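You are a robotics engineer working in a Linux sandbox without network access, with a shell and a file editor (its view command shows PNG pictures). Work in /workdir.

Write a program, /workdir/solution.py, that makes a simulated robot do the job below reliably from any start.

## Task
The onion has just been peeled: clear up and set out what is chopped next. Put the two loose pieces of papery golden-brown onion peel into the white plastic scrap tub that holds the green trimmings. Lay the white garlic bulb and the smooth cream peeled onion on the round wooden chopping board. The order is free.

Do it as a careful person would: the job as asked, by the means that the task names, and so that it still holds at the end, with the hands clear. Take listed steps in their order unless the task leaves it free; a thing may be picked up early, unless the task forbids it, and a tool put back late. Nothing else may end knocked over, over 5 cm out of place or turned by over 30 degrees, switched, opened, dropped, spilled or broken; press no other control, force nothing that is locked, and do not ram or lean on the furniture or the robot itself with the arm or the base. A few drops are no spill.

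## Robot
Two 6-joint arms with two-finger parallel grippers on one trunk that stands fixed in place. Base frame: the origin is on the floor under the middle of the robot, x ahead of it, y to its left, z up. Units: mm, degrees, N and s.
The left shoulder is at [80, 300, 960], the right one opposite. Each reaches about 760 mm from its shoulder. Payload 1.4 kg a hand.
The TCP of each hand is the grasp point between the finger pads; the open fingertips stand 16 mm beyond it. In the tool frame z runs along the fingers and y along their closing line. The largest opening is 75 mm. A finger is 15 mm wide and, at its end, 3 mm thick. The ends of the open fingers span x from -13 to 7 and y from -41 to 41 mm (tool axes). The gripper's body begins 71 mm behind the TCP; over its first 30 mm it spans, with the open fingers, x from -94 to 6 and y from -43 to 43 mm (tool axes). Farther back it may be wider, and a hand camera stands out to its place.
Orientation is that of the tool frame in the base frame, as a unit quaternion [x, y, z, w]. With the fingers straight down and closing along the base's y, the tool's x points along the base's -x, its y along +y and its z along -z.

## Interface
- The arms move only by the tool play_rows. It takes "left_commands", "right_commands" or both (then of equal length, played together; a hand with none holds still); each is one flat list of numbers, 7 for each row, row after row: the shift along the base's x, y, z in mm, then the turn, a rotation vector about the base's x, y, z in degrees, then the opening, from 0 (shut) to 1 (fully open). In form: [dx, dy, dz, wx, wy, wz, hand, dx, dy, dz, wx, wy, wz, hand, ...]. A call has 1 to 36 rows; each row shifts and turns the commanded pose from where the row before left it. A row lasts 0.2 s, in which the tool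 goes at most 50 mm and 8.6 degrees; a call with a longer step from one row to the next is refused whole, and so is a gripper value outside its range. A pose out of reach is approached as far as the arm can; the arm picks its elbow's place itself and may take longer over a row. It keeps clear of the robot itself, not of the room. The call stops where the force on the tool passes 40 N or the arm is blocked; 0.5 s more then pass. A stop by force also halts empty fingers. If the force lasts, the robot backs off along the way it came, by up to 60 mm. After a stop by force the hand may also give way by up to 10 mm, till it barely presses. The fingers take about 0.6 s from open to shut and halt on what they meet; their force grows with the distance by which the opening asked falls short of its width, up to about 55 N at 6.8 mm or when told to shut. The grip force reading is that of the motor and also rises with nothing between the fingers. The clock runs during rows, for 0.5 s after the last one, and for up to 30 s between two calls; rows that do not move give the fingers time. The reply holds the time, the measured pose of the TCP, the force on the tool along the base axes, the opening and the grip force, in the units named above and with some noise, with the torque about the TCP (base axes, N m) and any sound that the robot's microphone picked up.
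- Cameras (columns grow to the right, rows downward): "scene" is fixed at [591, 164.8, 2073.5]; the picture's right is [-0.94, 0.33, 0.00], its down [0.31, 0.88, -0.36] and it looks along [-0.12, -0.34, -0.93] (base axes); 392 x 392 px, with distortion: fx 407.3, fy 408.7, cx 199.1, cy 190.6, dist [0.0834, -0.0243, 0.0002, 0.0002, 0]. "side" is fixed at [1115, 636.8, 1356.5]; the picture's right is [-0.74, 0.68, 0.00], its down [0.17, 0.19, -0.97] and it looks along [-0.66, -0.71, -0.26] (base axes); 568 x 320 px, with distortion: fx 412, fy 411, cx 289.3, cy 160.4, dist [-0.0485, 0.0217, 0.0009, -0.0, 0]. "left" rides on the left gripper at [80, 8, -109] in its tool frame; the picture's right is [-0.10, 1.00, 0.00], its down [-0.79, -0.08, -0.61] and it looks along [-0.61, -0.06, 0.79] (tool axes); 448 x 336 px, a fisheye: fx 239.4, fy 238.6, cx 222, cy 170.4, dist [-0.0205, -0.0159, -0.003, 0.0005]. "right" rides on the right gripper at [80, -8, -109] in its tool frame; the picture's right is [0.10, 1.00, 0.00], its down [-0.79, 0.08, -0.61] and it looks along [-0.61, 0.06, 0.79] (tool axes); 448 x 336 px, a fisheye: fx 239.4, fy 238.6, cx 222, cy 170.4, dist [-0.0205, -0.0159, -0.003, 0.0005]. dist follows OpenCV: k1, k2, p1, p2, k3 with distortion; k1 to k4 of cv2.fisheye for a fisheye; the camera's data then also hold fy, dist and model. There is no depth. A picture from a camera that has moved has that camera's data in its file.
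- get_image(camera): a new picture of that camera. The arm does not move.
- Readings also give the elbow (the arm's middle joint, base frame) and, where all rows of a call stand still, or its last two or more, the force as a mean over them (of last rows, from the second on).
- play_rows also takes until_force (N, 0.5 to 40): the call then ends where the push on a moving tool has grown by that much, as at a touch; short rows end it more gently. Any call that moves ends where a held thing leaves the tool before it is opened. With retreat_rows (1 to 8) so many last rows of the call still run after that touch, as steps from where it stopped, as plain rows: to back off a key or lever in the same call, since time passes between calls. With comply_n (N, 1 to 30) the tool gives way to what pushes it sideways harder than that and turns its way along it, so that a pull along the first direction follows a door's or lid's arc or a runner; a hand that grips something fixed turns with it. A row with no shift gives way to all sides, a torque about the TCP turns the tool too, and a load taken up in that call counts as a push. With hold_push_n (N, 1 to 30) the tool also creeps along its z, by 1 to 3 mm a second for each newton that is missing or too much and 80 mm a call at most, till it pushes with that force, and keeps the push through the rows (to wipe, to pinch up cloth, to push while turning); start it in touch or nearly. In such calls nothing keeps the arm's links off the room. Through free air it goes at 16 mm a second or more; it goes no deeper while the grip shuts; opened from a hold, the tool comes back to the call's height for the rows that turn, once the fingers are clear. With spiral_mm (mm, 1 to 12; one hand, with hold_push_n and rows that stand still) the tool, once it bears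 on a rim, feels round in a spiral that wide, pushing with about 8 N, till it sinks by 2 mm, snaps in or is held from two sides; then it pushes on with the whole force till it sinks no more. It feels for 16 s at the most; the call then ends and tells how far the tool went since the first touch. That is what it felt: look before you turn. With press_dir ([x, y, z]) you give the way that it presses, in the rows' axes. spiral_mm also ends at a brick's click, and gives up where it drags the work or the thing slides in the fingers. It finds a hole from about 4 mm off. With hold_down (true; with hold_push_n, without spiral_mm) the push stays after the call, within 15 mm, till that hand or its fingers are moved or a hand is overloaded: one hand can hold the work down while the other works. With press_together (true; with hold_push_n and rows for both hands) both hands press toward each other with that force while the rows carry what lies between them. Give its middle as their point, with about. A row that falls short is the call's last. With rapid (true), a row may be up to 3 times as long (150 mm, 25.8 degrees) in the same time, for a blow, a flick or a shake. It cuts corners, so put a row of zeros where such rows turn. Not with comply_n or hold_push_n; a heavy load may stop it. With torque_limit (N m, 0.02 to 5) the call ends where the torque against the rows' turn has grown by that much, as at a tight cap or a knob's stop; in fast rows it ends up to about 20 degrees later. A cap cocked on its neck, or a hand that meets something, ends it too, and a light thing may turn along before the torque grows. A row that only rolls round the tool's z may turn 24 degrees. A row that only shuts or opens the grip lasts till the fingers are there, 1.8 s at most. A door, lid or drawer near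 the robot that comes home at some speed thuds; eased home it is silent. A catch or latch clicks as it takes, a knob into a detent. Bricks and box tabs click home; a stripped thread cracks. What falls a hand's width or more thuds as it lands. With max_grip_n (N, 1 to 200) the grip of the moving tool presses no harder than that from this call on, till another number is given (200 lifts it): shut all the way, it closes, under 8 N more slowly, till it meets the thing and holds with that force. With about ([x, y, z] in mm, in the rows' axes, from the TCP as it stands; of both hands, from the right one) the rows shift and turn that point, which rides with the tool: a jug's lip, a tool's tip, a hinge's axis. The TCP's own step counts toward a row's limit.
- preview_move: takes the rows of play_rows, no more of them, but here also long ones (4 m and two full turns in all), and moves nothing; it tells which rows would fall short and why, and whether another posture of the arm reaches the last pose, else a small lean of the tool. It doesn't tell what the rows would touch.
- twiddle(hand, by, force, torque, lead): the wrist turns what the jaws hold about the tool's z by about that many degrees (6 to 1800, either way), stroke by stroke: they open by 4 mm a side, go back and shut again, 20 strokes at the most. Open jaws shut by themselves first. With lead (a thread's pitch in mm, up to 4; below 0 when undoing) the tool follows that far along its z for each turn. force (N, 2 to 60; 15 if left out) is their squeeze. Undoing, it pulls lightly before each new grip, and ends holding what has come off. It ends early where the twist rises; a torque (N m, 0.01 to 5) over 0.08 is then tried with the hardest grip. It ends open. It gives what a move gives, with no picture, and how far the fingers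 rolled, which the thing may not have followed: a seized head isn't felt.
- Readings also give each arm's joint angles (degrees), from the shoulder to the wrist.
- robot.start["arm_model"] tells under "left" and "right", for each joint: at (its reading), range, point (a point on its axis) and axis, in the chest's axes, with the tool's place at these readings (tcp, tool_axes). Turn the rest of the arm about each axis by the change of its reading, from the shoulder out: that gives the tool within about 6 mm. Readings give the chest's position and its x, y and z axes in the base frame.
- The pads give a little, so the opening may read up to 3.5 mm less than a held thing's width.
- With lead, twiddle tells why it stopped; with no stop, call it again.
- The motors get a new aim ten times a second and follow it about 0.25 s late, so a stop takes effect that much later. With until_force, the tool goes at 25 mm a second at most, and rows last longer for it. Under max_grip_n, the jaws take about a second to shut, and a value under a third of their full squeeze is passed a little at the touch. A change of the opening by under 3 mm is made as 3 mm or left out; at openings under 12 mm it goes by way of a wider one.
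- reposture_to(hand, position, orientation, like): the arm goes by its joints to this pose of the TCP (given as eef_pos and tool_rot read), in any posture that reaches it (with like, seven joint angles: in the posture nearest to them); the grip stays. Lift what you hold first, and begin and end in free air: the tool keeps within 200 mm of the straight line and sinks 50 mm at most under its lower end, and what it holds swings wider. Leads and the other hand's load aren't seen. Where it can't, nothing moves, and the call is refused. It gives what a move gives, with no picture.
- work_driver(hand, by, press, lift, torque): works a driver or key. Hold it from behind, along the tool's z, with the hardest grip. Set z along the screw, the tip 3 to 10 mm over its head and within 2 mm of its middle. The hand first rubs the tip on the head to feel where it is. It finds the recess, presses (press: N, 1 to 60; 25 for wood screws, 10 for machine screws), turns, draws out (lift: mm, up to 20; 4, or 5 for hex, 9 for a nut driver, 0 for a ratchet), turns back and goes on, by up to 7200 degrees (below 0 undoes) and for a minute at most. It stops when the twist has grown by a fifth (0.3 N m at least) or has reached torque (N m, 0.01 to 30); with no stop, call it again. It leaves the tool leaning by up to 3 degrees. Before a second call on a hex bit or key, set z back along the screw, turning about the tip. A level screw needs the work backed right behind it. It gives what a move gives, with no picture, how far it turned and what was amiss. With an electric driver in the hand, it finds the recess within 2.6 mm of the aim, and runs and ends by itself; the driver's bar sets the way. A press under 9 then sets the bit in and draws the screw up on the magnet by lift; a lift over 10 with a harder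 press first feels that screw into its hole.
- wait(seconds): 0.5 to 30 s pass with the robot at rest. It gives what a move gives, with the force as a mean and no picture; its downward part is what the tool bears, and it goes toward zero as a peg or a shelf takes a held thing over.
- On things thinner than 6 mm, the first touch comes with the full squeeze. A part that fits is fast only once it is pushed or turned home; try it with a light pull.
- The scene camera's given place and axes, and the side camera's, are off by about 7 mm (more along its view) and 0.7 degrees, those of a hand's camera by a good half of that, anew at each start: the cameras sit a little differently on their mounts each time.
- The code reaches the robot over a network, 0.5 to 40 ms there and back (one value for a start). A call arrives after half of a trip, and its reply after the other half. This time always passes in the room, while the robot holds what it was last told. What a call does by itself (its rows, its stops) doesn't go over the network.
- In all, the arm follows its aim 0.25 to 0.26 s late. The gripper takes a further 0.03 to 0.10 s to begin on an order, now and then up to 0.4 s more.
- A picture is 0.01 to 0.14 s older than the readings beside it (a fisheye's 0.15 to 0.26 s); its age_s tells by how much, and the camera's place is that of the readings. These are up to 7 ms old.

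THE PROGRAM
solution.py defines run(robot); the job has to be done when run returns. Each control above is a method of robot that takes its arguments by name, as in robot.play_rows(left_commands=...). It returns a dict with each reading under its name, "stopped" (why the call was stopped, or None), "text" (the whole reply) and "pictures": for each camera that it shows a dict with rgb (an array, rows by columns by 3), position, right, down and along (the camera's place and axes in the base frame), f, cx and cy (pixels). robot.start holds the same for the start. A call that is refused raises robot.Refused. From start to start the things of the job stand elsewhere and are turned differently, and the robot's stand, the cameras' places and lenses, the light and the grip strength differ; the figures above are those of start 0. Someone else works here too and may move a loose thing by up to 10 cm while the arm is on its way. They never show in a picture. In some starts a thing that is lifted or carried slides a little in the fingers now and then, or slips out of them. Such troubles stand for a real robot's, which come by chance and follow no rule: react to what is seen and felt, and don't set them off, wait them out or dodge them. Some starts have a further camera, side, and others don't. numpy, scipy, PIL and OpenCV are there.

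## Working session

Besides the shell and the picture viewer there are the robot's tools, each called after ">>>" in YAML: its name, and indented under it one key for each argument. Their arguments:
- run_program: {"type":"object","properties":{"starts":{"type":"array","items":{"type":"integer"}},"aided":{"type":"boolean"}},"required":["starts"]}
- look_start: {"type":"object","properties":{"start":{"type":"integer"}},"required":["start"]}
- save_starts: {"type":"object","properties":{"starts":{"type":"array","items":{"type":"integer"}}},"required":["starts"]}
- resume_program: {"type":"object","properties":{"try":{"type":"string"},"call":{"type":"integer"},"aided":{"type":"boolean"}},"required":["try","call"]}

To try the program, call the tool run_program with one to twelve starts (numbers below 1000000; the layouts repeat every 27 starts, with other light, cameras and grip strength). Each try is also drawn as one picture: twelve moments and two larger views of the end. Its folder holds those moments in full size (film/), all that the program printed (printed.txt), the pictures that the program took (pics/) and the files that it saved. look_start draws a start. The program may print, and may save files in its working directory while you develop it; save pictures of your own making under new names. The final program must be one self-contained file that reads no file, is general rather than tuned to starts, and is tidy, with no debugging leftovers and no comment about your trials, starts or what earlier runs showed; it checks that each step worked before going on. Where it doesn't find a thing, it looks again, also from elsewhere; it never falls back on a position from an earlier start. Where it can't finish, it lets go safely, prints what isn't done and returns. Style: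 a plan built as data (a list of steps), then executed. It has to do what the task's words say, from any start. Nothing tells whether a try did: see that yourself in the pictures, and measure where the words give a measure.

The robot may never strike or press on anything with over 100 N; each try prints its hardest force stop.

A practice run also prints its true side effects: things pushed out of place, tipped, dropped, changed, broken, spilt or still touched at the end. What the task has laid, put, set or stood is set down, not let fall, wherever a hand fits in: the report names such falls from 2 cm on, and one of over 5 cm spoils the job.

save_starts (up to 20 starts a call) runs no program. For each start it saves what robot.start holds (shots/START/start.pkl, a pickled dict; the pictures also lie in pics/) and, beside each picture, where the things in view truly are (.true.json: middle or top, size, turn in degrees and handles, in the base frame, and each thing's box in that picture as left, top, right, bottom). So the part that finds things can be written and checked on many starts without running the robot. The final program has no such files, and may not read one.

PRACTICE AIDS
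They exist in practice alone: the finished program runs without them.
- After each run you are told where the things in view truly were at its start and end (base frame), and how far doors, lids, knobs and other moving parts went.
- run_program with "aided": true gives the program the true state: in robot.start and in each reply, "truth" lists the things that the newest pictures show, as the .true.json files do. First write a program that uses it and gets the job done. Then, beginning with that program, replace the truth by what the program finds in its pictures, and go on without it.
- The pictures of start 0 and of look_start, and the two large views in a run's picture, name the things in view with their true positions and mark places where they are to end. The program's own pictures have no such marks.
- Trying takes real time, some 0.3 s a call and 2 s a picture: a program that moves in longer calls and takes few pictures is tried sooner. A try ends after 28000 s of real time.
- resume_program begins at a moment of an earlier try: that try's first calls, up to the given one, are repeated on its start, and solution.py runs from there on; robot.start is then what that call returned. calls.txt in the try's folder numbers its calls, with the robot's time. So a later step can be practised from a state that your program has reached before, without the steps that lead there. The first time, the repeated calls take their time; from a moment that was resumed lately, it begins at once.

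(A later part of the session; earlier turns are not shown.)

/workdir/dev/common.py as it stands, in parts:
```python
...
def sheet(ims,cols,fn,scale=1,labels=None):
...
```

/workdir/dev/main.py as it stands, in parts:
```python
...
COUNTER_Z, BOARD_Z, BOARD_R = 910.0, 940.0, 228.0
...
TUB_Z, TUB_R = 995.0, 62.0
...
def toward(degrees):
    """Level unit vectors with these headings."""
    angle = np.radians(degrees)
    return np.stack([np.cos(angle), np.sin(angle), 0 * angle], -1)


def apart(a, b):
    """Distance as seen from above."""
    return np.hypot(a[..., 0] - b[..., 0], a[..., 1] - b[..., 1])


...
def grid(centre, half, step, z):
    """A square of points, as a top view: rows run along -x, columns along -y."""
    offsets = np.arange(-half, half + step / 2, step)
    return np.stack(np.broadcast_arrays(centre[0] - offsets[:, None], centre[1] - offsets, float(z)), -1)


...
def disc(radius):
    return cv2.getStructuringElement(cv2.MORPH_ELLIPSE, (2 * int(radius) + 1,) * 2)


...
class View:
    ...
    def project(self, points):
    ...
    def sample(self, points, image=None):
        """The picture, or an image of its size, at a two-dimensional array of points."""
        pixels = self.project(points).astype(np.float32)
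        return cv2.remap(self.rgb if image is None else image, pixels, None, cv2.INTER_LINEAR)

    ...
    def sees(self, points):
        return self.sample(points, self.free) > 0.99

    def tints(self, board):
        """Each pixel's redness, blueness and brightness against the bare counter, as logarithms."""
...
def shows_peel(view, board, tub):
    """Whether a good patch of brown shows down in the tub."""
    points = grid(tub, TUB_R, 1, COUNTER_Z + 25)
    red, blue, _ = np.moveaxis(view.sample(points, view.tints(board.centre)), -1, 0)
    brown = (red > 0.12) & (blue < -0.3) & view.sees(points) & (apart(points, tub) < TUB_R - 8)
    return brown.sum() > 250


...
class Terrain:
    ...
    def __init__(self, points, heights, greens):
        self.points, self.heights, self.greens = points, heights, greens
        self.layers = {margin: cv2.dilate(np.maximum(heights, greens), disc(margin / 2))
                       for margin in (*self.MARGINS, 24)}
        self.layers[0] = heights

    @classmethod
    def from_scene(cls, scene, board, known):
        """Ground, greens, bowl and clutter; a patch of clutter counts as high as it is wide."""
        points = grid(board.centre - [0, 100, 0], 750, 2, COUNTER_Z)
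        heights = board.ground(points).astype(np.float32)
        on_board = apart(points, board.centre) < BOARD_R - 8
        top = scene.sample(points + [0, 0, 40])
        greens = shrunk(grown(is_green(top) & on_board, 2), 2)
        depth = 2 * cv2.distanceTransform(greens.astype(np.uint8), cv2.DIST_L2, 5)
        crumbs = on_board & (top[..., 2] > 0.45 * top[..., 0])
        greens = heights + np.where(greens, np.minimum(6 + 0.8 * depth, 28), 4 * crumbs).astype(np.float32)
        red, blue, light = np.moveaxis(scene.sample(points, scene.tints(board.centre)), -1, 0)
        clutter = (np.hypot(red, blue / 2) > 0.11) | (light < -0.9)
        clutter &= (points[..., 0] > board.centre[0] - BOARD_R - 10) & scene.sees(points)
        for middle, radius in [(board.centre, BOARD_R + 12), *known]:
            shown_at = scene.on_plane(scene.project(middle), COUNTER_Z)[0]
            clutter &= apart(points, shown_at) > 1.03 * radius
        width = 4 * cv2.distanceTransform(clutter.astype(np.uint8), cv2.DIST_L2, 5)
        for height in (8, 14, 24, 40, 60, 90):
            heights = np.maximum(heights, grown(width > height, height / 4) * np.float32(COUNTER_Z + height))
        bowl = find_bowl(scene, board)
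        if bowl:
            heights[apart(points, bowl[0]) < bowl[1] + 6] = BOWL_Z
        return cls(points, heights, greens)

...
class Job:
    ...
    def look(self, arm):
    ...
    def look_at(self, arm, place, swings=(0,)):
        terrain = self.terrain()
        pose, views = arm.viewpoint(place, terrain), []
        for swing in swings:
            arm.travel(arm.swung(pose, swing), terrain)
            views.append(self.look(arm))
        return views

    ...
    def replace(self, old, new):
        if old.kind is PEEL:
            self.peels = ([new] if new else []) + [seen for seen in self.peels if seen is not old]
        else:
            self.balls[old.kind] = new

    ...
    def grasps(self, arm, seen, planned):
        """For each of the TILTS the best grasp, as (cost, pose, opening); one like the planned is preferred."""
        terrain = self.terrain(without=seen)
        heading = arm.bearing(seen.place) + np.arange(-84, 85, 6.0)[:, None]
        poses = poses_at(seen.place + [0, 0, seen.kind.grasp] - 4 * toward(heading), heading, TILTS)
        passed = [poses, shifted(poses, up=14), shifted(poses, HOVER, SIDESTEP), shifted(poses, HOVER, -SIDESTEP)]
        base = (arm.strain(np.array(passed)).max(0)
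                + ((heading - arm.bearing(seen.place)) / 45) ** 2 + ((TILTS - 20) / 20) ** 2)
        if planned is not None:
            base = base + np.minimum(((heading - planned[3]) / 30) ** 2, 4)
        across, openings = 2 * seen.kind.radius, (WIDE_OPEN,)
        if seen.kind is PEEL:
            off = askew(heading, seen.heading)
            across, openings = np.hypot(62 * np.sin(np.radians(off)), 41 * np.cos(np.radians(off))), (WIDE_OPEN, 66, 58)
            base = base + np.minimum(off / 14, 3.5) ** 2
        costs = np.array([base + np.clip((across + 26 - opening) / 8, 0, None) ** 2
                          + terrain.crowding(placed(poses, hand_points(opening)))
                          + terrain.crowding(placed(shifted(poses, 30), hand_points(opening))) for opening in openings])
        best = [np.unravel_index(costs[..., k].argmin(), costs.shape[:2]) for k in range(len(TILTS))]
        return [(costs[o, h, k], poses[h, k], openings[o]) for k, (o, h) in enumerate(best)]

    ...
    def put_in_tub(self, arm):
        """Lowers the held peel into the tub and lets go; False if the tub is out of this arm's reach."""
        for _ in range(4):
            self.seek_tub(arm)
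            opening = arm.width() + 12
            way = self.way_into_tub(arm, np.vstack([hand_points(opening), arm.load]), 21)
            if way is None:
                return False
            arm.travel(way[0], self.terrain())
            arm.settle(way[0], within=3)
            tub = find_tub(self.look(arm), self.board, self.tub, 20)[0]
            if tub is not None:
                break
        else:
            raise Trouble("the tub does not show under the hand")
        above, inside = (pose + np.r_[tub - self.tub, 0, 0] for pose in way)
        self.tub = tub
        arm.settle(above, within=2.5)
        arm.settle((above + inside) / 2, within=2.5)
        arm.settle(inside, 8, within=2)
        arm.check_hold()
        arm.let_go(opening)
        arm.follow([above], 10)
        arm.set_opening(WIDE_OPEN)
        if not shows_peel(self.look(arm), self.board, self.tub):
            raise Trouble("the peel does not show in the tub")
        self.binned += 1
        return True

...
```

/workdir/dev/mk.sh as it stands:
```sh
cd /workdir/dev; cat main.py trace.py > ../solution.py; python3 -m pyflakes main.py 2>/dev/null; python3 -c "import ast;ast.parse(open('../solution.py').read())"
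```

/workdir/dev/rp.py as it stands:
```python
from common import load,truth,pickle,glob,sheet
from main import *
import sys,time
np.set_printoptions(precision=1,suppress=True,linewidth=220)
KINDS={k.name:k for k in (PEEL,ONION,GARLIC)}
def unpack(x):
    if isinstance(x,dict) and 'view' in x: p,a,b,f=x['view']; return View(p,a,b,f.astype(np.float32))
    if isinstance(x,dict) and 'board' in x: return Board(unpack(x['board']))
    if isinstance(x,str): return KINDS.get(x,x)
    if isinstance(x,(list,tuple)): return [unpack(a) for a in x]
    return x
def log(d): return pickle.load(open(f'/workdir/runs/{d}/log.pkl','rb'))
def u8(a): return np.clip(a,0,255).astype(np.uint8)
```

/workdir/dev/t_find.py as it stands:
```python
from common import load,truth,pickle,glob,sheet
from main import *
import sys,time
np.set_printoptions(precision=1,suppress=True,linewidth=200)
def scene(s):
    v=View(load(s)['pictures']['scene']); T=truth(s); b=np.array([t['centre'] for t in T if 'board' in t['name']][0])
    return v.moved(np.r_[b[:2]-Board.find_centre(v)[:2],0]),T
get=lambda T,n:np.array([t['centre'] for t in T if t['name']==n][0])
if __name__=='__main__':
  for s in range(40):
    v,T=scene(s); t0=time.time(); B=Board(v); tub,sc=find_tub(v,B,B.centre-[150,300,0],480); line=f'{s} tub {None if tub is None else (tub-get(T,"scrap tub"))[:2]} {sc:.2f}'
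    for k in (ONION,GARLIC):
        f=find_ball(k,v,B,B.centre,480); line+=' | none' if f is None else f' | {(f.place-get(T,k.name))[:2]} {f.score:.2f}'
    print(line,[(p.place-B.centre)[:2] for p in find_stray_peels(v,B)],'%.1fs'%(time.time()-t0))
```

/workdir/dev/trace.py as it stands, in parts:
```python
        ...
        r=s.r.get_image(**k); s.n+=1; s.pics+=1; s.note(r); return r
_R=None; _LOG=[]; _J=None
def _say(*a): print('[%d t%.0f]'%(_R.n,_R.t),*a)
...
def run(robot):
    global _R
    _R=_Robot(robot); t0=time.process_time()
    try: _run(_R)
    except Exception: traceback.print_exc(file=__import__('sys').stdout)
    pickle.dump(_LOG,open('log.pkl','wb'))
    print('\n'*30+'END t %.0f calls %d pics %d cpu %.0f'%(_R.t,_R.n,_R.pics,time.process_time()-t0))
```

```bash
cd /workdir/dev && python3 - <<'EOF'
s=open('main.py').read()
def rep(a,b,n=1):
    global s
    assert s.count(a)==n,(a,s.count(a)); s=s.replace(a,b)
rep('''        self.layers = {margin: cv2.dilate(np.maximum(heights, greens), disc(margin / 2))
                       for margin in (*self.MARGINS, 24)}
        self.layers[0] = heights
''','''        self.layers = {margin: cv2.dilate(heights + 0.35 * greens, disc(margin / 2)) for margin in self.MARGINS}
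        self.layers.update({0: heights, 24: cv2.dilate(heights + greens, disc(12))})
''')
rep('greens = heights + np.where(greens','greens = np.where(greens')
rep('base = base + np.minimum(off / 14, 3.5) ** 2','base = base + (off / 14) ** 2')
open('main.py','w').write(s)
s=open('trace.py').read()
s=s.replace("_R=None; _LOG","_F=open('trace.txt','w')\n_print=print\ndef print(*a,**k):\n    _print(*a,file=_F); _F.flush()\n    if a and not str(a[0]).startswith('['): _print(*[str(x)[:160] for x in a])\n_R=None; _LOG")
s=s.replace("print('\\n'*30+'END","print('END")
s=s.replace("traceback.print_exc(file=__import__('sys').stdout)","_print(traceback.format_exc())")
open('trace.py','w').write(s)
EOF
python3 t_plan.py | awk -F'|' '{print $1 "|" $2 "|" $3}' | grep -E 'off(3[5-9]|[4-9][0-9])|c[1-9][0-9] o'; cat > t_tubp.py <<'EOF'
from rp import *
ims=[];lab=[]
for d in sys.argv[1:]:
    for e in log(d):
        if e[0]=='shows_peel':
            v,b,tub=unpack(e[2]); points=grid(tub,TUB_R,1,COUNTER_Z+25)
            red,blue,_=np.moveaxis(v.sample(points,v.tints(b.centre)),-1,0)
            brown=(red>0.12)&(blue<-0.3)&v.sees(points)&(apart(points,tub)<TUB_R-8)
            im=u8(v.rgb); 
            for p in v.project(points[brown][::12]).astype(int): im[p[1],p[0]]=(0,0,255)
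            for p in v.project(tub+TUB_R*toward(np.arange(0,360,6))).astype(int): cv2.circle(im,tuple(p),0,(255,0,0))
            ims.append(im[:260,80:368]); lab.append(f'{d[9:]} {brown.sum()}')
sheet(ims,4,'/tmp/a.png',1,lab)
EOF
python3 t_tubp.py 007_start0 007_start1 007_start4 007_start5
```

```text
11 tub - z955 t40 | r h48 t40 c4 o75 off17 | r h42 t44 c14 o75 off41 
12 tub - z952 t24 | r h-30 t44 c12 o75 off39 | r h-36 t44 c13 o75 off43 
18 tub - z946 t20 | l h-48 t24 c1 o75 off4 ->[434. -27.] c7 | l h-36 t44 c12 o75 off41 ->[434. -27.] c6 
20 tub z946 t36 z946 t28 | l h-30 t24 c1 o75 off2 | l h-42 t44 c15 o75 off45 
23 tub - z949 t16 | l h0 t24 c0 o75 off3 ->[434. -27.] c7 | l h-42 t44 c13 o75 off43 ->[434. -27.] c7 
```

View /tmp/a.png

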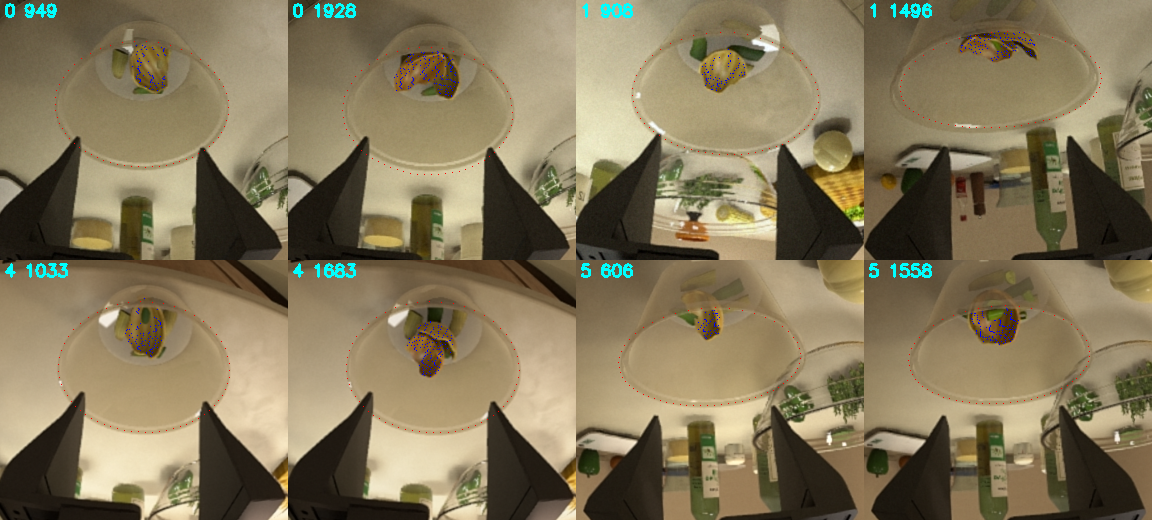

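```bash
cd /workdir/dev && python3 - <<'EOF'
s=open('main.py').read()
def rep(a,b,n=1):
    global s
    assert s.count(a)==n,(a,s.count(a)); s=s.replace(a,b)
rep('''        if not shows_peel(self.look(arm), self.board, self.tub):
''','''        if not (shows_peel(self.look(arm), self.board, tub)
                or shows_peel(self.look_at(arm, tub - [0, 0, 20])[0], self.board, tub)):
''')
open('main.py','w').write(s)
EOF
sh mk.sh
```

```text
(no output)
```

>>> run_program:
  starts: [110,111,114,115,116,117,118,119,120,121]
  aided: true

```text
start 110: the program ran to its end; ended at 616 s after 363 calls; force stops 0; side effects: none; picture: runs/008_start110/film.png
truly, at the start (base frame, mm): onion peel middle [534.0, 322.0, 950.0], turned -137.0 degrees; scrap tub middle [445.0, -139.0, 952.0], turned 123.0 degrees; onion peel middle [499.0, 207.0, 951.0], turned -101.0 degrees; garlic bulb middle [420.0, 460.0, 936.0], turned -90.0 degrees; round chopping board middle [636.0, 300.0, 925.0], turned -155.0 degrees; peeled onion middle [512.0, 18.0, 936.0], turned -89.0 degrees; dishwasher program dial middle [383.0, 350.0, 777.0], turned to 0.0 degrees (shut 0.0, open 240.0); dishwasher power button middle [392.0, 410.0, 771.0], slid to -0.0 (shut 0.0, open 2.0); green onion trimming middle [425.0, -158.0, 916.0], turned 133.0 degrees; green onion trimming middle [465.0, -148.0, 916.0], turned -157.0 degrees; green onion trimming middle [437.0, -119.0, 916.0], turned -151.0 degrees; green onion trimming middle [460.0, -131.0, 916.0], turned -142.0 degrees; green onion trimming middle [460.0, 106.0, 912.0], turned -55.0 degrees; dishwasher start button middle [392.0, 70.0, 771.0], slid to -0.0 (shut 0.0, open 2.0); garlic chip middle [606.0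, 216.0, 942.0], turned -72.0 degrees; silicone spatula middle [475.0, 600.0, 916.0], turned 70.0 degrees
truly, at the end (base frame, mm): onion peel middle [409.0, -79.0, 920.0], turned -138.0 degrees; scrap tub middle [445.0, -139.0, 952.0], turned 123.0 degrees; onion peel middle [438.0, -147.0, 927.0], turned 19.0 degrees; garlic bulb middle [493.0, 299.0, 966.0], turned -103.0 degrees; round chopping board middle [636.0, 300.0, 925.0], turned -155.0 degrees; peeled onion middle [549.0, 213.0, 966.0], turned -66.0 degrees; dishwasher program dial middle [383.0, 350.0, 777.0], turned to 0.0 degrees (shut 0.0, open 240.0); green onion trimming middle [425.0, -159.0, 916.0], turned 133.0 degrees; silicone spatula middle [475.0, 600.0, 916.0], turned 70.0 degrees; green onion trimming middle [467.0, -153.0, 916.0], turned -156.0 degrees; green onion trimming middle [437.0, -119.0, 916.0], turned -152.0 degrees; green onion trimming middle [460.0, -131.0, 916.0], turned -142.0 degrees; green onion trimming middle [460.0, 106.0, 912.0], turned -55.0 degrees
truly, parts that move: dishwasher program dial turns from 0 (shut) to 240 (open) degrees: 0 at the start, 0 to 0 on the way, 0 at the end; dishwasher power button slides from 0 (shut) to 2 (open) mm: -0 at the start, -0 to -0 on the way, -0 at the end; dishwasher start button slides from 0 (shut) to 2 (open) mm: -0 at the start, -0 to -0 on the way, -0 at the end; left peninsula cupboard door turns from 0 (shut) to 108 (open) degrees: 0 at the start, 0 to 0 on the way, 0 at the end; hob front left knob turns from 0 (shut) to 160 (open) degrees: 0 at the start, 0 to 0 on the way, 0 at the end
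   ! 63 stopped in row 5 (right hand): the held thing left the tool; the commanded pose is now the measured one [] F 1
the right arm stopped: stopped in row 5 (right hand): the held thing left the tool; the commanded pose is now the measured one
   ! 167 stopped in row 4 (left hand): the held thing left the tool; the commanded pose is now the measured one [] F 6
the left arm stopped: stopped in row 4 (left hand): the held thing left the tool; the commanded pose is now the measured one
   ! 193 stopped in row 3 (left hand): the held thing left the tool; the commanded pose is now the measured one [] F 0
the left arm stopped: stopped in row 3 (left hand): the held thing left the tool; the commanded pose is now the measured one
   ! 257 stopped in row 4 (right hand): the held thing left the tool; the commanded pose is now the measured one [] F 2
the right arm stopped: stopped in row 4 (right hand): the held thing left the tool; the commanded pose is now the measured one
the onion peel has slipped from the fingers
no more peel is to be seen
not done: onion peel 2 in the tub
END t 616 calls 363 pics 96 cpu 88

start 111: the program ran to its end; ended at 278 s after 178 calls; force stops 0; side effects: none; picture: runs/008_start111/film.png
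truly, at the start (base frame, mm): onion peel middle [555.0, 107.0, 950.0], turned 8.0 degrees; scrap tub middle [456.0, -357.0, 952.0], turned 155.0 degrees; onion peel middle [570.0, -39.0, 951.0], turned 164.0 degrees; garlic bulb middle [420.0, 260.0, 936.0], turned -90.0 degrees; round chopping board middle [636.0, 100.0, 925.0], turned -155.0 degrees; peeled onion middle [512.0, -182.0, 936.0], turned -89.0 degrees; dishwasher power button middle [392.0, 210.0, 771.0], slid to -0.0 (shut 0.0, open 2.0); dishwasher program dial middle [383.0, 150.0, 777.0], turned to 0.0 degrees (shut 0.0, open 240.0); green onion trimming middle [439.0, -345.0, 916.0], turned -120.0 degrees; dishwasher start button middle [392.0, -130.0, 771.0], slid to -0.0 (shut 0.0, open 2.0); green onion trimming middle [464.0, -342.0, 916.0], turned -110.0 degrees; green onion trimming middle [449.0, -384.0, 916.0], turned 165.0 degrees; green onion trimming middle [478.0, -354.0, 916.0], turned -125.0 degrees; green onion trimming middle [460.0, -94.0, 912.0], turned -55.0 degrees; silicone spatula middle [475.0, 400.0, 916.0], turned 70.0 degrees; salt shaker middle [600.0, 485.0, 954.0], turned -90.0 degrees
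truly, at the end (base frame, mm): onion peel middle [441.0, -351.0, 929.0], turned 13.0 degrees; scrap tub middle [456.0, -357.0, 952.0], turned 155.0 degrees; onion peel middle [471.0, -362.0, 931.0], turned 159.0 degrees; garlic bulb middle [507.0, 97.0, 966.0], turned -108.0 degrees; round chopping board middle [636.0, 100.0, 925.0], turned -155.0 degrees; peeled onion middle [544.0, -7.0, 966.0], turned -73.0 degrees; green onion trimming middle [438.0, -345.0, 916.0], turned -120.0 degrees; green onion trimming middle [449.0, -384.0, 916.0], turned 165.0 degrees; green onion trimming middle [464.0, -342.0, 916.0], turned -109.0 degrees; silicone spatula middle [475.0, 400.0, 916.0], turned 70.0 degrees; green onion trimming middle [478.0, -354.0, 916.0], turned -125.0 degrees; salt shaker middle [600.0, 485.0, 954.0], turned -90.0 degrees; green onion trimming middle [460.0, -94.0, 912.0], turned -55.0 degrees; dishwasher start button middle [392.0, -130.0, 771.0], slid to -0.0 (shut 0.0, open 2.0)
truly, parts that move: dishwasher power button slides from 0 (shut) to 2 (open) mm: -0 at the start, -0 to -0 on the way, -0 at the end; dishwasher program dial turns from 0 (shut) to 240 (open) degrees: 0 at the start, 0 to 0 on the way, 0 at the end; dishwasher start button slides from 0 (shut) to 2 (open) mm: -0 at the start, -0 to -0 on the way, -0 at the end; hob front left knob turns from 0 (shut) to 160 (open) degrees: 0 at the start, 0 to 0 on the way, 0 at the end; hob back left knob turns from 0 (shut) to 160 (open) degrees: 0 at the start, 0 to 0 on the way, 0 at the end
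   ! 37 stopped in row 2 (left hand): the held thing left the tool; the commanded pose is now the measured one [] F 6
the left arm stopped: stopped in row 2 (left hand): the held thing left the tool; the commanded pose is now the measured one
the onion peel has slipped from the fingers
END t 278 calls 178 pics 40 cpu 37

start 114: the program ran to its end; ended at 298 s after 182 calls; force stops 0; side effects: none; picture: runs/008_start114/film.png
truly, at the start (base frame, mm): onion peel middle [526.0, 109.0, 950.0], turned -132.0 degrees; scrap tub middle [498.0, -349.0, 952.0], turned 173.0 degrees; onion peel middle [524.0, -9.0, 951.0], turned 14.0 degrees; garlic bulb middle [420.0, 260.0, 936.0], turned -90.0 degrees; round chopping board middle [636.0, 100.0, 925.0], turned -155.0 degrees; peeled onion middle [512.0, -182.0, 936.0], turned -89.0 degrees; dishwasher power button middle [392.0, 210.0, 771.0], slid to -0.0 (shut 0.0, open 2.0); dishwasher program dial middle [383.0, 150.0, 777.0], turned to 0.0 degrees (shut 0.0, open 240.0); green onion trimming middle [478.0, -343.0, 916.0], turned -102.0 degrees; green onion trimming middle [501.0, -333.0, 916.0], turned -92.0 degrees; green onion trimming middle [500.0, -376.0, 916.0], turned -177.0 degrees; green onion trimming middle [518.0, -339.0, 916.0], turned -107.0 degrees; dishwasher start button middle [392.0, -130.0, 771.0], slid to -0.0 (shut 0.0, open 2.0); silicone spatula middle [475.0, 400.0, 916.0], turned 70.0 degrees; green onion trimming middle [460.0, -94.0, 912.0], turned -55.0 degrees; salt shaker middle [600.0, 485.0, 954.0], turned -90.0 degrees
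truly, at the end (base frame, mm): onion peel middle [491.0, -353.0, 936.0], turned 173.0 degrees; scrap tub middle [498.0, -349.0, 952.0], turned 173.0 degrees; onion peel middle [498.0, -359.0, 925.0], turned -16.0 degrees; garlic bulb middle [503.0, 86.0, 966.0], turned -122.0 degrees; round chopping board middle [636.0, 100.0, 925.0], turned -155.0 degrees; peeled onion middle [545.0, 0.0, 966.0], turned -72.0 degrees; green onion trimming middle [478.0, -343.0, 916.0], turned -102.0 degrees; silicone spatula middle [475.0, 400.0, 916.0], turned 70.0 degrees; dishwasher program dial middle [383.0, 150.0, 777.0], turned to 0.0 degrees (shut 0.0, open 240.0); salt shaker middle [600.0, 485.0, 954.0], turned -90.0 degrees; green onion trimming middle [460.0, -94.0, 912.0], turned -55.0 degrees; dishwasher start button middle [392.0, -130.0, 771.0], slid to -0.0 (shut 0.0, open 2.0)
truly, parts that move: dishwasher power button slides from 0 (shut) to 2 (open) mm: -0 at the start, -0 to -0 on the way, -0 at the end; dishwasher program dial turns from 0 (shut) to 240 (open) degrees: 0 at the start, 0 to 0 on the way, 0 at the end; dishwasher start button slides from 0 (shut) to 2 (open) mm: -0 at the start, -0 to -0 on the way, -0 at the end; hob front left knob turns from 0 (shut) to 160 (open) degrees: 0 at the start, 0 to 0 on the way, 0 at the end
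   ! 76 stopped in row 2 (left hand): the held thing left the tool; the commanded pose is now the measured one [] F 6
the left arm stopped: stopped in row 2 (left hand): the held thing left the tool; the commanded pose is now the measured one
END t 298 calls 182 pics 40 cpu 42

start 115: the program ran to its end; ended at 346 s after 203 calls; force stops 0; side effects: none; picture: runs/008_start115/film.png
truly, at the start (base frame, mm): onion peel middle [457.0, 159.0, 950.0], turned -79.0 degrees; scrap tub middle [439.0, -301.0, 952.0], turned -27.0 degrees; onion peel middle [506.0, 62.0, 951.0], turned 169.0 degrees; garlic bulb middle [370.0, 310.0, 936.0], turned -90.0 degrees; round chopping board middle [586.0, 150.0, 925.0], turned -155.0 degrees; peeled onion middle [462.0, -132.0, 936.0], turned -89.0 degrees; silicone spatula middle [425.0, 450.0, 916.0], turned 70.0 degrees; green onion trimming middle [417.0, -303.0, 916.0], turned 53.0 degrees; green onion trimming middle [430.0, -315.0, 916.0], turned 68.0 degrees; dishwasher program dial middle [333.0, 200.0, 777.0], turned to 0.0 degrees (shut 0.0, open 240.0); green onion trimming middle [456.0, -314.0, 916.0], turned 58.0 degrees; green onion trimming middle [447.0, -275.0, 916.0], turned -17.0 degrees; salt shaker middle [550.0, 535.0, 954.0], turned -90.0 degrees; green onion trimming middle [410.0, -44.0, 912.0], turned -55.0 degrees; hob front left knob middle [490.0, 665.0, 930.0], turned to 0.0 degrees (shut 0.0, open 160.0); butter pat middle [684.0, 476.0, 923.0]
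truly, at the end (base frame, mm): onion peel middle [453.0, -285.0, 928.0], turned 143.0 degrees; scrap tub middle [439.0, -301.0, 952.0], turned -27.0 degrees; onion peel middle [433.0, -297.0, 929.0], turned 142.0 degrees; garlic bulb middle [442.0, 161.0, 966.0], turned -114.0 degrees; round chopping board middle [586.0, 150.0, 925.0], turned -155.0 degrees; peeled onion middle [482.0, 60.0, 966.0], turned -70.0 degrees; silicone spatula middle [425.0, 450.0, 916.0], turned 70.0 degrees; green onion trimming middle [417.0, -303.0, 916.0], turned 53.0 degrees; green onion trimming middle [430.0, -315.0, 916.0], turned 68.0 degrees; green onion trimming middle [457.0, -315.0, 916.0], turned 58.0 degrees; green onion trimming middle [447.0, -273.0, 916.0], turned -20.0 degrees; salt shaker middle [550.0, 535.0, 954.0], turned -90.0 degrees; dishwasher program dial middle [333.0, 200.0, 777.0], turned to 0.0 degrees (shut 0.0, open 240.0); hob front left knob middle [490.0, 665.0, 930.0], turned to 0.0 degrees (shut 0.0, open 160.0); green onion trimming middle [410.0, -44.0, 912.0], turned -55.0 degrees; dishwasher start button middle [342.0, -80.0, 771.0], slid to -0.0 (shut 0.0, open 2.0)
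truly, parts that move: dishwasher program dial turns from 0 (shut) to 240 (open) degrees: 0 at the start, 0 to 0 on the way, 0 at the end; hob front left knob turns from 0 (shut) to 160 (open) degrees: 0 at the start, 0 to 0 on the way, 0 at the end; dishwasher start button slides from 0 (shut) to 2 (open) mm: -0 at the start, -0 to -0 on the way, -0 at the end; hob back left knob turns from 0 (shut) to 160 (open) degrees: 0 at the start, 0 to 0 on the way, 0 at the end; dishwasher power button slides from 0 (shut) to 2 (open) mm: -0 at the start, -0 to -0 on the way, -0 at the end
the fingers missed the onion peel
   ! 102 stopped in row 16 (right hand): the held thing left the tool; the commanded pose is now the measured one ['heard: thud'] F 1
the right arm stopped: stopped in row 16 (right hand): the held thing left the tool; the commanded pose is now the measured one
the onion peel has slipped from the fingers
END t 346 calls 203 pics 46 cpu 48

start 116: the program ran to its end; ended at 995 s after 689 calls; force stops 0; side effects: scrap tub was pushed out of place; picture: runs/008_start116/film.png
truly, at the start (base frame, mm): onion peel middle [576.0, 319.0, 950.0], turned 121.0 degrees; scrap tub middle [402.0, -136.0, 952.0], turned -32.0 degrees; onion peel middle [519.0, 215.0, 951.0], turned -175.0 degrees; garlic bulb middle [370.0, 510.0, 936.0], turned -90.0 degrees; round chopping board middle [586.0, 350.0, 925.0], turned -155.0 degrees; peeled onion middle [462.0, 68.0, 936.0], turned -89.0 degrees; green onion trimming middle [410.0, 156.0, 912.0], turned -55.0 degrees; dishwasher program dial middle [333.0, 400.0, 777.0], turned to 0.0 degrees (shut 0.0, open 240.0); dishwasher power button middle [342.0, 460.0, 771.0], slid to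 -0.0 (shut 0.0, open 2.0); green onion trimming middle [392.0, -149.0, 916.0], turned 63.0 degrees; kitchen scale tare button middle [554.0, -625.0, 929.0], slid to -0.0 (shut 0.0, open 2.0); green onion trimming middle [380.0, -136.0, 916.0], turned 48.0 degrees; green onion trimming middle [418.0, -151.0, 916.0], turned 53.0 degrees; green onion trimming middle [412.0, -110.0, 916.0], turned -23.0 degrees; silicone spatula middle [425.0, 650.0, 916.0], turned 70.0 degrees; kitchen scale middle [640.0, -570.0, 919.0], turned -90.0 degrees
truly, at the end (base frame, mm): onion peel middle [480.0, -8.0, 933.0], turned -35.0 degrees; scrap tub middle [472.0, -1.0, 952.0], turned 6.0 degrees; onion peel middle [489.0, -8.0, 924.0], turned 126.0 degrees; garlic bulb middle [435.0, 360.0, 966.0], turned 168.0 degrees; round chopping board middle [586.0, 350.0, 925.0], turned -155.0 degrees; peeled onion middle [479.0, 272.0, 966.0], turned 12.0 degrees; dishwasher program dial middle [333.0, 400.0, 777.0], turned to 0.0 degrees (shut 0.0, open 240.0); dishwasher power button middle [342.0, 460.0, 771.0], slid to -0.0 (shut 0.0, open 2.0); green onion trimming middle [410.0, 156.0, 912.0], turned -55.0 degrees; silicone spatula middle [425.0, 650.0, 916.0], turned 70.0 degrees; dishwasher start button middle [342.0, 120.0, 771.0], slid to -0.0 (shut 0.0, open 2.0); kitchen scale middle [640.0, -570.0, 919.0], turned -90.0 degrees
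truly, parts that move: dishwasher program dial turns from 0 (shut) to 240 (open) degrees: 0 at the start, 0 to 0 on the way, 0 at the end; dishwasher power button slides from 0 (shut) to 2 (open) mm: -0 at the start, -0 to -0 on the way, -0 at the end; kitchen scale tare button slides from 0 (shut) to 2 (open) mm: -0 at the start, -0 to -0 on the way, -0 at the end; hob front left knob turns from 0 (shut) to 160 (open) degrees: 0 at the start, 0 to 0 on the way, 0 at the end; hob back left knob turns from 0 (shut) to 160 (open) degrees: 0 at the start, 0 to 0 on the way, 0 at the end; dishwasher start button slides from 0 (shut) to 2 (open) mm: -0 at the start, -0 to -0 on the way, -0 at the end
the tub does not show under the hand
the tub does not show under the hand
the tub does not show under the hand
the tub does not show under the hand
the tub does not show under the hand
the tub does not show under the hand
the tub does not show under the hand
the tub does not show under the hand
   ! 556 stopped in row 3 (left hand): the held thing left the tool; the commanded pose is now the measured one [] F 1
the left arm stopped: stopped in row 3 (left hand): the held thing left the tool; the commanded pose is now the measured one
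   ! 586 stopped in row 4 (left hand): the held thing left the tool; the commanded pose is now the measured one [] F 10
the left arm stopped: stopped in row 4 (left hand): the held thing left the tool; the commanded pose is now the measured one
the onion peel has slipped from the fingers
END t 995 calls 689 pics 173 cpu 116

start 117: the program ran to its end; ended at 412 s after 253 calls; force stops 0; side effects: peel on the floor; peel was dropped, not set down; picture: runs/008_start117/film.png
truly, at the start (base frame, mm): onion peel middle [483.0, 195.0, 950.0], turned -124.0 degrees; scrap tub middle [451.0, -158.0, 952.0], turned 15.0 degrees; onion peel middle [618.0, 252.0, 951.0], turned -9.0 degrees; garlic bulb middle [420.0, 460.0, 936.0], turned -90.0 degrees; round chopping board middle [636.0, 300.0, 925.0], turned -155.0 degrees; peeled onion middle [512.0, 18.0, 936.0], turned -89.0 degrees; dishwasher program dial middle [383.0, 350.0, 777.0], turned to 0.0 degrees (shut 0.0, open 240.0); dishwasher power button middle [392.0, 410.0, 771.0], slid to -0.0 (shut 0.0, open 2.0); green onion trimming middle [436.0, -174.0, 916.0], turned 95.0 degrees; green onion trimming middle [454.0, -175.0, 916.0], turned 110.0 degrees; green onion trimming middle [439.0, -133.0, 916.0], turned 25.0 degrees; green onion trimming middle [472.0, -156.0, 916.0], turned 100.0 degrees; green onion trimming middle [460.0, 106.0, 912.0], turned -55.0 degrees; dishwasher start button middle [392.0, 70.0, 771.0], slid to -0.0 (shut 0.0, open 2.0); garlic chip middle [606.0, 216.0, 942.0], turned -72.0 degrees; silicone spatula middle [475.0, 600.0, 916.0], turned 70.0 degrees
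truly, at the end (base frame, mm): onion peel middle [355.0, -3.0, 10.0], turned 100.0 degrees; scrap tub middle [451.0, -158.0, 952.0], turned 15.0 degrees; onion peel middle [443.0, -156.0, 928.0], turned 11.0 degrees; garlic bulb middle [489.0, 296.0, 966.0], turned -85.0 degrees; round chopping board middle [636.0, 300.0, 925.0], turned -155.0 degrees; peeled onion middle [546.0, 205.0, 966.0], turned -69.0 degrees; dishwasher program dial middle [383.0, 350.0, 777.0], turned to 0.0 degrees (shut 0.0, open 240.0); green onion trimming middle [436.0, -174.0, 916.0], turned 95.0 degrees; green onion trimming middle [455.0, -174.0, 916.0], turned 110.0 degrees; green onion trimming middle [439.0, -133.0, 916.0], turned 25.0 degrees; silicone spatula middle [475.0, 600.0, 916.0], turned 70.0 degrees; green onion trimming middle [472.0, -156.0, 916.0], turned 100.0 degrees; green onion trimming middle [460.0, 106.0, 912.0], turned -55.0 degrees
truly, parts that move: dishwasher program dial turns from 0 (shut) to 240 (open) degrees: 0 at the start, 0 to 0 on the way, 0 at the end; dishwasher power button slides from 0 (shut) to 2 (open) mm: -0 at the start, -0 to -0 on the way, -0 at the end; dishwasher start button slides from 0 (shut) to 2 (open) mm: -0 at the start, -0 to -0 on the way, -0 at the end; left peninsula cupboard door turns from 0 (shut) to 108 (open) degrees: 0 at the start, 0 to 0 on the way, 0 at the end; hob front left knob turns from 0 (shut) to 160 (open) degrees: 0 at the start, 0 to 0 on the way, 0 at the end
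   ! 101 stopped in row 16 (left hand): the held thing left the tool; the commanded pose is now the measured one ['heard: thud'] F 3
the left arm stopped: stopped in row 16 (left hand): the held thing left the tool; the commanded pose is now the measured one
the onion peel has slipped from the fingers
no more peel is to be seen
   ! 163 None ["left hand out of reach, approached as far as the arm can: row 6 (row 6: the arm can't take that pose from this posture; short by 8.0 mm and 0.0 degrees)"] F 7
no more peel is to be seen
not done: onion peel 2 in the tub
END t 412 calls 253 pics 81 cpu 73

start 118: the program ran to its end; ended at 282 s after 171 calls; force stops 0; side effects: none; picture: runs/008_start118/film.png
truly, at the start (base frame, mm): onion peel middle [533.0, 163.0, 950.0], turned 90.0 degrees; scrap tub middle [433.0, -116.0, 952.0], turned -163.0 degrees; onion peel middle [525.0, 235.0, 951.0], turned 1.0 degrees; garlic bulb middle [420.0, 460.0, 936.0], turned -90.0 degrees; round chopping board middle [636.0, 300.0, 925.0], turned -155.0 degrees; peeled onion middle [512.0, 18.0, 936.0], turned -89.0 degrees; dishwasher program dial middle [383.0, 350.0, 777.0], turned to 0.0 degrees (shut 0.0, open 240.0); dishwasher power button middle [392.0, 410.0, 771.0], slid to -0.0 (shut 0.0, open 2.0); green onion trimming middle [412.0, -118.0, 916.0], turned -78.0 degrees; green onion trimming middle [446.0, -140.0, 916.0], turned -153.0 degrees; green onion trimming middle [429.0, -100.0, 916.0], turned -68.0 degrees; green onion trimming middle [448.0, -99.0, 916.0], turned -83.0 degrees; green onion trimming middle [460.0, 106.0, 912.0], turned -55.0 degrees; dishwasher start button middle [392.0, 70.0, 771.0], slid to -0.0 (shut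 0.0, open 2.0); silicone spatula middle [475.0, 600.0, 916.0], turned 70.0 degrees; left peninsula cupboard door middle [431.0, -208.0, 511.0], turned to 0.0 degrees (shut 0.0, open 108.0)
truly, at the end (base frame, mm): onion peel middle [440.0, -121.0, 936.0], turned -16.0 degrees; scrap tub middle [433.0, -116.0, 952.0], turned -163.0 degrees; onion peel middle [433.0, -126.0, 925.0], turned -1.0 degrees; garlic bulb middle [503.0, 281.0, 966.0], turned -92.0 degrees; round chopping board middle [636.0, 300.0, 925.0], turned -155.0 degrees; peeled onion middle [562.0, 193.0, 966.0], turned -69.0 degrees; dishwasher program dial middle [383.0, 350.0, 777.0], turned to 0.0 degrees (shut 0.0, open 240.0); silicone spatula middle [475.0, 600.0, 916.0], turned 70.0 degrees; green onion trimming middle [412.0, -118.0, 916.0], turned -78.0 degrees; green onion trimming middle [447.0, -142.0, 916.0], turned -152.0 degrees; green onion trimming middle [429.0, -99.0, 916.0], turned -68.0 degrees; green onion trimming middle [448.0, -99.0, 916.0], turned -83.0 degrees; green onion trimming middle [460.0, 106.0, 912.0], turned -55.0 degrees
truly, parts that move: dishwasher program dial turns from 0 (shut) to 240 (open) degrees: 0 at the start, 0 to 0 on the way, 0 at the end; dishwasher power button slides from 0 (shut) to 2 (open) mm: -0 at the start, -0 to -0 on the way, -0 at the end; dishwasher start button slides from 0 (shut) to 2 (open) mm: -0 at the start, -0 to -0 on the way, -0 at the end; left peninsula cupboard door turns from 0 (shut) to 108 (open) degrees: 0 at the start, 0 to 0 on the way, 0 at the end; hob front left knob turns from 0 (shut) to 160 (open) degrees: 0 at the start, 0 to 0 on the way, 0 at the end
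END t 282 calls 171 pics 39 cpu 39

start 119: the program ran to its end; ended at 216 s after 132 calls; force stops 0; side effects: none; picture: runs/008_start119/film.png
truly, at the start (base frame, mm): onion peel middle [544.0, -142.0, 950.0], turned -97.0 degrees; scrap tub middle [491.0, -621.0, 952.0], turned 10.0 degrees; onion peel middle [620.0, -229.0, 951.0], turned -90.0 degrees; garlic bulb middle [420.0, 60.0, 936.0], turned -90.0 degrees; round chopping board middle [636.0, -100.0, 925.0], turned -155.0 degrees; peeled onion middle [512.0, -382.0, 936.0], turned -89.0 degrees; dishwasher start button middle [392.0, -330.0, 771.0], slid to -0.0 (shut 0.0, open 2.0); green onion trimming middle [460.0, -294.0, 912.0], turned -55.0 degrees; silicone spatula middle [475.0, 200.0, 916.0], turned 70.0 degrees; hob front left knob middle [540.0, 415.0, 930.0], turned to 0.0 degrees (shut 0.0, open 160.0); dishwasher program dial middle [383.0, -50.0, 777.0], turned to 0.0 degrees (shut 0.0, open 240.0); salt shaker middle [600.0, 285.0, 954.0], turned -90.0 degrees; dishwasher power button middle [392.0, 10.0, 771.0], slid to -0.0 (shut 0.0, open 2.0); green onion trimming middle [481.0, -595.0, 916.0], turned 19.0 degrees; green onion trimming middle [474.0, -636.0, 916.0], turned 90.0 degrees; hob back left knob middle [660.0, 415.0, 930.0], turned to 0.0 degrees (shut 0.0, open 160.0)
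truly, at the end (base frame, mm): onion peel middle [475.0, -619.0, 932.0], turned 151.0 degrees; scrap tub middle [483.0, -619.0, 952.0], turned 20.0 degrees; onion peel middle [494.0, -626.0, 925.0], turned 124.0 degrees; garlic bulb middle [479.0, -86.0, 966.0], turned -99.0 degrees; round chopping board middle [636.0, -100.0, 925.0], turned -155.0 degrees; peeled onion middle [532.0, -179.0, 966.0], turned -64.0 degrees; green onion trimming middle [460.0, -294.0, 912.0], turned -55.0 degrees; hob front left knob middle [540.0, 415.0, 930.0], turned to 0.0 degrees (shut 0.0, open 160.0); silicone spatula middle [475.0, 200.0, 916.0], turned 70.0 degrees; green onion trimming middle [468.0, -595.0, 916.0], turned 29.0 degrees; dishwasher start button middle [392.0, -330.0, 771.0], slid to -0.0 (shut 0.0, open 2.0); green onion trimming middle [458.0, -641.0, 916.0], turned 122.0 degrees; green onion trimming middle [510.0, -616.0, 916.0], turned 106.0 degrees; salt shaker middle [600.0, 285.0, 954.0], turned -90.0 degrees; frying pan middle [531.0, 635.0, 1001.0], turned 152.0 degrees; hob back left knob middle [660.0, 415.0, 930.0], turned to 0.0 degrees (shut 0.0, open 160.0)
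truly, parts that move: dishwasher start button slides from 0 (shut) to 2 (open) mm: -0 at the start, -0 to -0 on the way, -0 at the end; hob front left knob turns from 0 (shut) to 160 (open) degrees: 0 at the start, 0 to 0 on the way, 0 at the end; dishwasher program dial turns from 0 (shut) to 240 (open) degrees: 0 at the start, 0 to 0 on the way, 0 at the end; dishwasher power button slides from 0 (shut) to 2 (open) mm: -0 at the start, -0 to -0 on the way, -0 at the end; hob back left knob turns from 0 (shut) to 160 (open) degrees: 0 at the start, 0 to 0 on the way, 0 at the end
END t 216 calls 132 pics 31 cpu 32

start 120: the program ran to its end; ended at 682 s after 372 calls; force stops 0; side effects: none; picture: runs/008_start120/film.png
truly, at the start (base frame, mm): onion peel middle [492.0, 112.0, 950.0], turned 155.0 degrees; scrap tub middle [483.0, -395.0, 952.0], turned 137.0 degrees; onion peel middle [542.0, 21.0, 951.0], turned 135.0 degrees; garlic bulb middle [420.0, 310.0, 936.0], turned -90.0 degrees; round chopping board middle [636.0, 150.0, 925.0], turned -155.0 degrees; peeled onion middle [512.0, -132.0, 936.0], turned -89.0 degrees; dishwasher power button middle [392.0, 260.0, 771.0], slid to -0.0 (shut 0.0, open 2.0); dishwasher program dial middle [383.0, 200.0, 777.0], turned to 0.0 degrees (shut 0.0, open 240.0); green onion trimming middle [470.0, -378.0, 916.0], turned -138.0 degrees; green onion trimming middle [468.0, -418.0, 916.0], turned 147.0 degrees; green onion trimming middle [495.0, -384.0, 916.0], turned -128.0 degrees; green onion trimming middle [505.0, -399.0, 916.0], turned -143.0 degrees; silicone spatula middle [475.0, 450.0, 916.0], turned 70.0 degrees; dishwasher start button middle [392.0, -80.0, 771.0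], slid to -0.0 (shut 0.0, open 2.0); green onion trimming middle [460.0, -44.0, 912.0], turned -55.0 degrees; salt shaker middle [600.0, 535.0, 954.0], turned -90.0 degrees
truly, at the end (base frame, mm): onion peel middle [511.0, 115.0, 950.0], turned -155.0 degrees; scrap tub middle [483.0, -395.0, 952.0], turned 137.0 degrees; onion peel middle [637.0, -45.0, 949.0], turned 5.0 degrees; garlic bulb middle [499.0, 211.0, 966.0], turned -98.0 degrees; round chopping board middle [636.0, 150.0, 925.0], turned -155.0 degrees; peeled onion middle [556.0, 9.0, 966.0], turned -71.0 degrees; green onion trimming middle [468.0, -418.0, 916.0], turned 147.0 degrees; silicone spatula middle [475.0, 450.0, 916.0], turned 70.0 degrees; green onion trimming middle [470.0, -378.0, 916.0], turned -138.0 degrees; green onion trimming middle [495.0, -384.0, 916.0], turned -128.0 degrees; green onion trimming middle [505.0, -399.0, 916.0], turned -143.0 degrees; dishwasher program dial middle [383.0, 200.0, 777.0], turned to 0.0 degrees (shut 0.0, open 240.0); salt shaker middle [600.0, 535.0, 954.0], turned -90.0 degrees; hob front left knob middle [540.0, 665.0, 930.0], turned to 0.0 degrees (shut 0.0, open 160.0)
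truly, parts that move: dishwasher power button slides from 0 (shut) to 2 (open) mm: -0 at the start, -0 to -0 on the way, -0 at the end; dishwasher program dial turns from 0 (shut) to 240 (open) degrees: 0 at the start, 0 to 0 on the way, 0 at the end; dishwasher start button slides from 0 (shut) to 2 (open) mm: -0 at the start, -0 to -0 on the way, -0 at the end; hob front left knob turns from 0 (shut) to 160 (open) degrees: 0 at the start, 0 to 0 on the way, 0 at the end
the onion peel has slipped from the fingers
   ! 57 stopped in row 3 (right hand): the held thing left the tool; the commanded pose is now the measured one [] F 9
the right arm stopped: stopped in row 3 (right hand): the held thing left the tool; the commanded pose is now the measured one
the fingers missed the onion peel
the fingers missed the onion peel
the fingers missed the onion peel
the fingers missed the onion peel
the fingers missed the onion peel
the fingers missed the onion peel
the fingers missed the onion peel
no hand can get at the onion peel
no hand can get at the onion peel
no hand can get at the onion peel
no hand can get at the onion peel
no hand can get at the onion peel
the fingers missed the peeled onion
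not done: onion peel 1 in the tub
not done: onion peel 2 in the tub
END t 682 calls 372 pics 98 cpu 101

start 121: the program ran to its end; ended at 389 s after 237 calls; force stops 0; side effects: none; picture: runs/008_start121/film.png
truly, at the start (base frame, mm): onion peel middle [614.0, 371.0, 950.0], turned 8.0 degrees; scrap tub middle [467.0, -125.0, 952.0], turned -121.0 degrees; onion peel middle [532.0, 266.0, 951.0], turned -106.0 degrees; garlic bulb middle [420.0, 560.0, 936.0], turned -90.0 degrees; round chopping board middle [636.0, 400.0, 925.0], turned -155.0 degrees; peeled onion middle [512.0, 118.0, 936.0], turned -89.0 degrees; green onion trimming middle [460.0, 206.0, 912.0], turned -55.0 degrees; dishwasher start button middle [392.0, 170.0, 771.0], slid to -0.0 (shut 0.0, open 2.0); dishwasher program dial middle [383.0, 450.0, 777.0], turned to 0.0 degrees (shut 0.0, open 240.0); green onion trimming middle [453.0, -141.0, 916.0], turned -36.0 degrees; green onion trimming middle [453.0, -115.0, 916.0], turned -26.0 degrees; dishwasher power button middle [392.0, 510.0, 771.0], slid to -0.0 (shut 0.0, open 2.0); green onion trimming middle [493.0, -134.0, 916.0], turned -111.0 degrees; green onion trimming middle [467.0, -103.0, 916.0], turned -41.0 degrees; garlic chip middle [606.0, 316.0, 942.0], turned -72.0 degrees; kitchen scale tare button middle [604.0, -575.0, 929.0], slid to -0.0 (shut 0.0, open 2.0)
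truly, at the end (base frame, mm): onion peel middle [482.0, -130.0, 937.0], turned -41.0 degrees; scrap tub middle [467.0, -123.0, 952.0], turned -122.0 degrees; onion peel middle [478.0, -126.0, 924.0], turned -141.0 degrees; garlic bulb middle [501.0, 399.0, 966.0], turned -73.0 degrees; round chopping board middle [636.0, 400.0, 925.0], turned -155.0 degrees; peeled onion middle [541.0, 290.0, 966.0], turned -68.0 degrees; dishwasher program dial middle [383.0, 450.0, 777.0], turned to 0.0 degrees (shut 0.0, open 240.0); green onion trimming middle [468.0, 199.0, 912.0], turned -54.0 degrees; green onion trimming middle [453.0, -139.0, 916.0], turned -37.0 degrees; green onion trimming middle [451.0, -113.0, 916.0], turned -25.0 degrees; garlic chip middle [606.0, 316.0, 942.0], turned -72.0 degrees; green onion trimming middle [467.0, -101.0, 916.0], turned -42.0 degrees; silicone spatula middle [475.0, 700.0, 916.0], turned 70.0 degrees
truly, parts that move: dishwasher start button slides from 0 (shut) to 2 (open) mm: -0 at the start, -0 to -0 on the way, -0 at the end; dishwasher program dial turns from 0 (shut) to 240 (open) degrees: 0 at the start, 0 to 0 on the way, 0 at the end; dishwasher power button slides from 0 (shut) to 2 (open) mm: -0 at the start, -0 to -0 on the way, -0 at the end; kitchen scale tare button slides from 0 (shut) to 2 (open) mm: -0 at the start, -0 to -0 on the way, -0 at the end; hob front left knob turns from 0 (shut) to 160 (open) degrees: 0 at the start, 0 to 0 on the way, 0 at the end
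   ! 27 stopped in row 9 (left hand): the held thing left the tool; the commanded pose is now the measured one [] F 1
the left arm stopped: stopped in row 9 (left hand): the held thing left the tool; the commanded pose is now the measured one
the onion peel has slipped from the fingers
   ! 140 stopped in row 4 (left hand): the held thing left the tool; the commanded pose is now the measured one [] F 6
the left arm stopped: stopped in row 4 (left hand): the held thing left the tool; the commanded pose is now the measured one
END t 389 calls 237 pics 54 cpu 52
```

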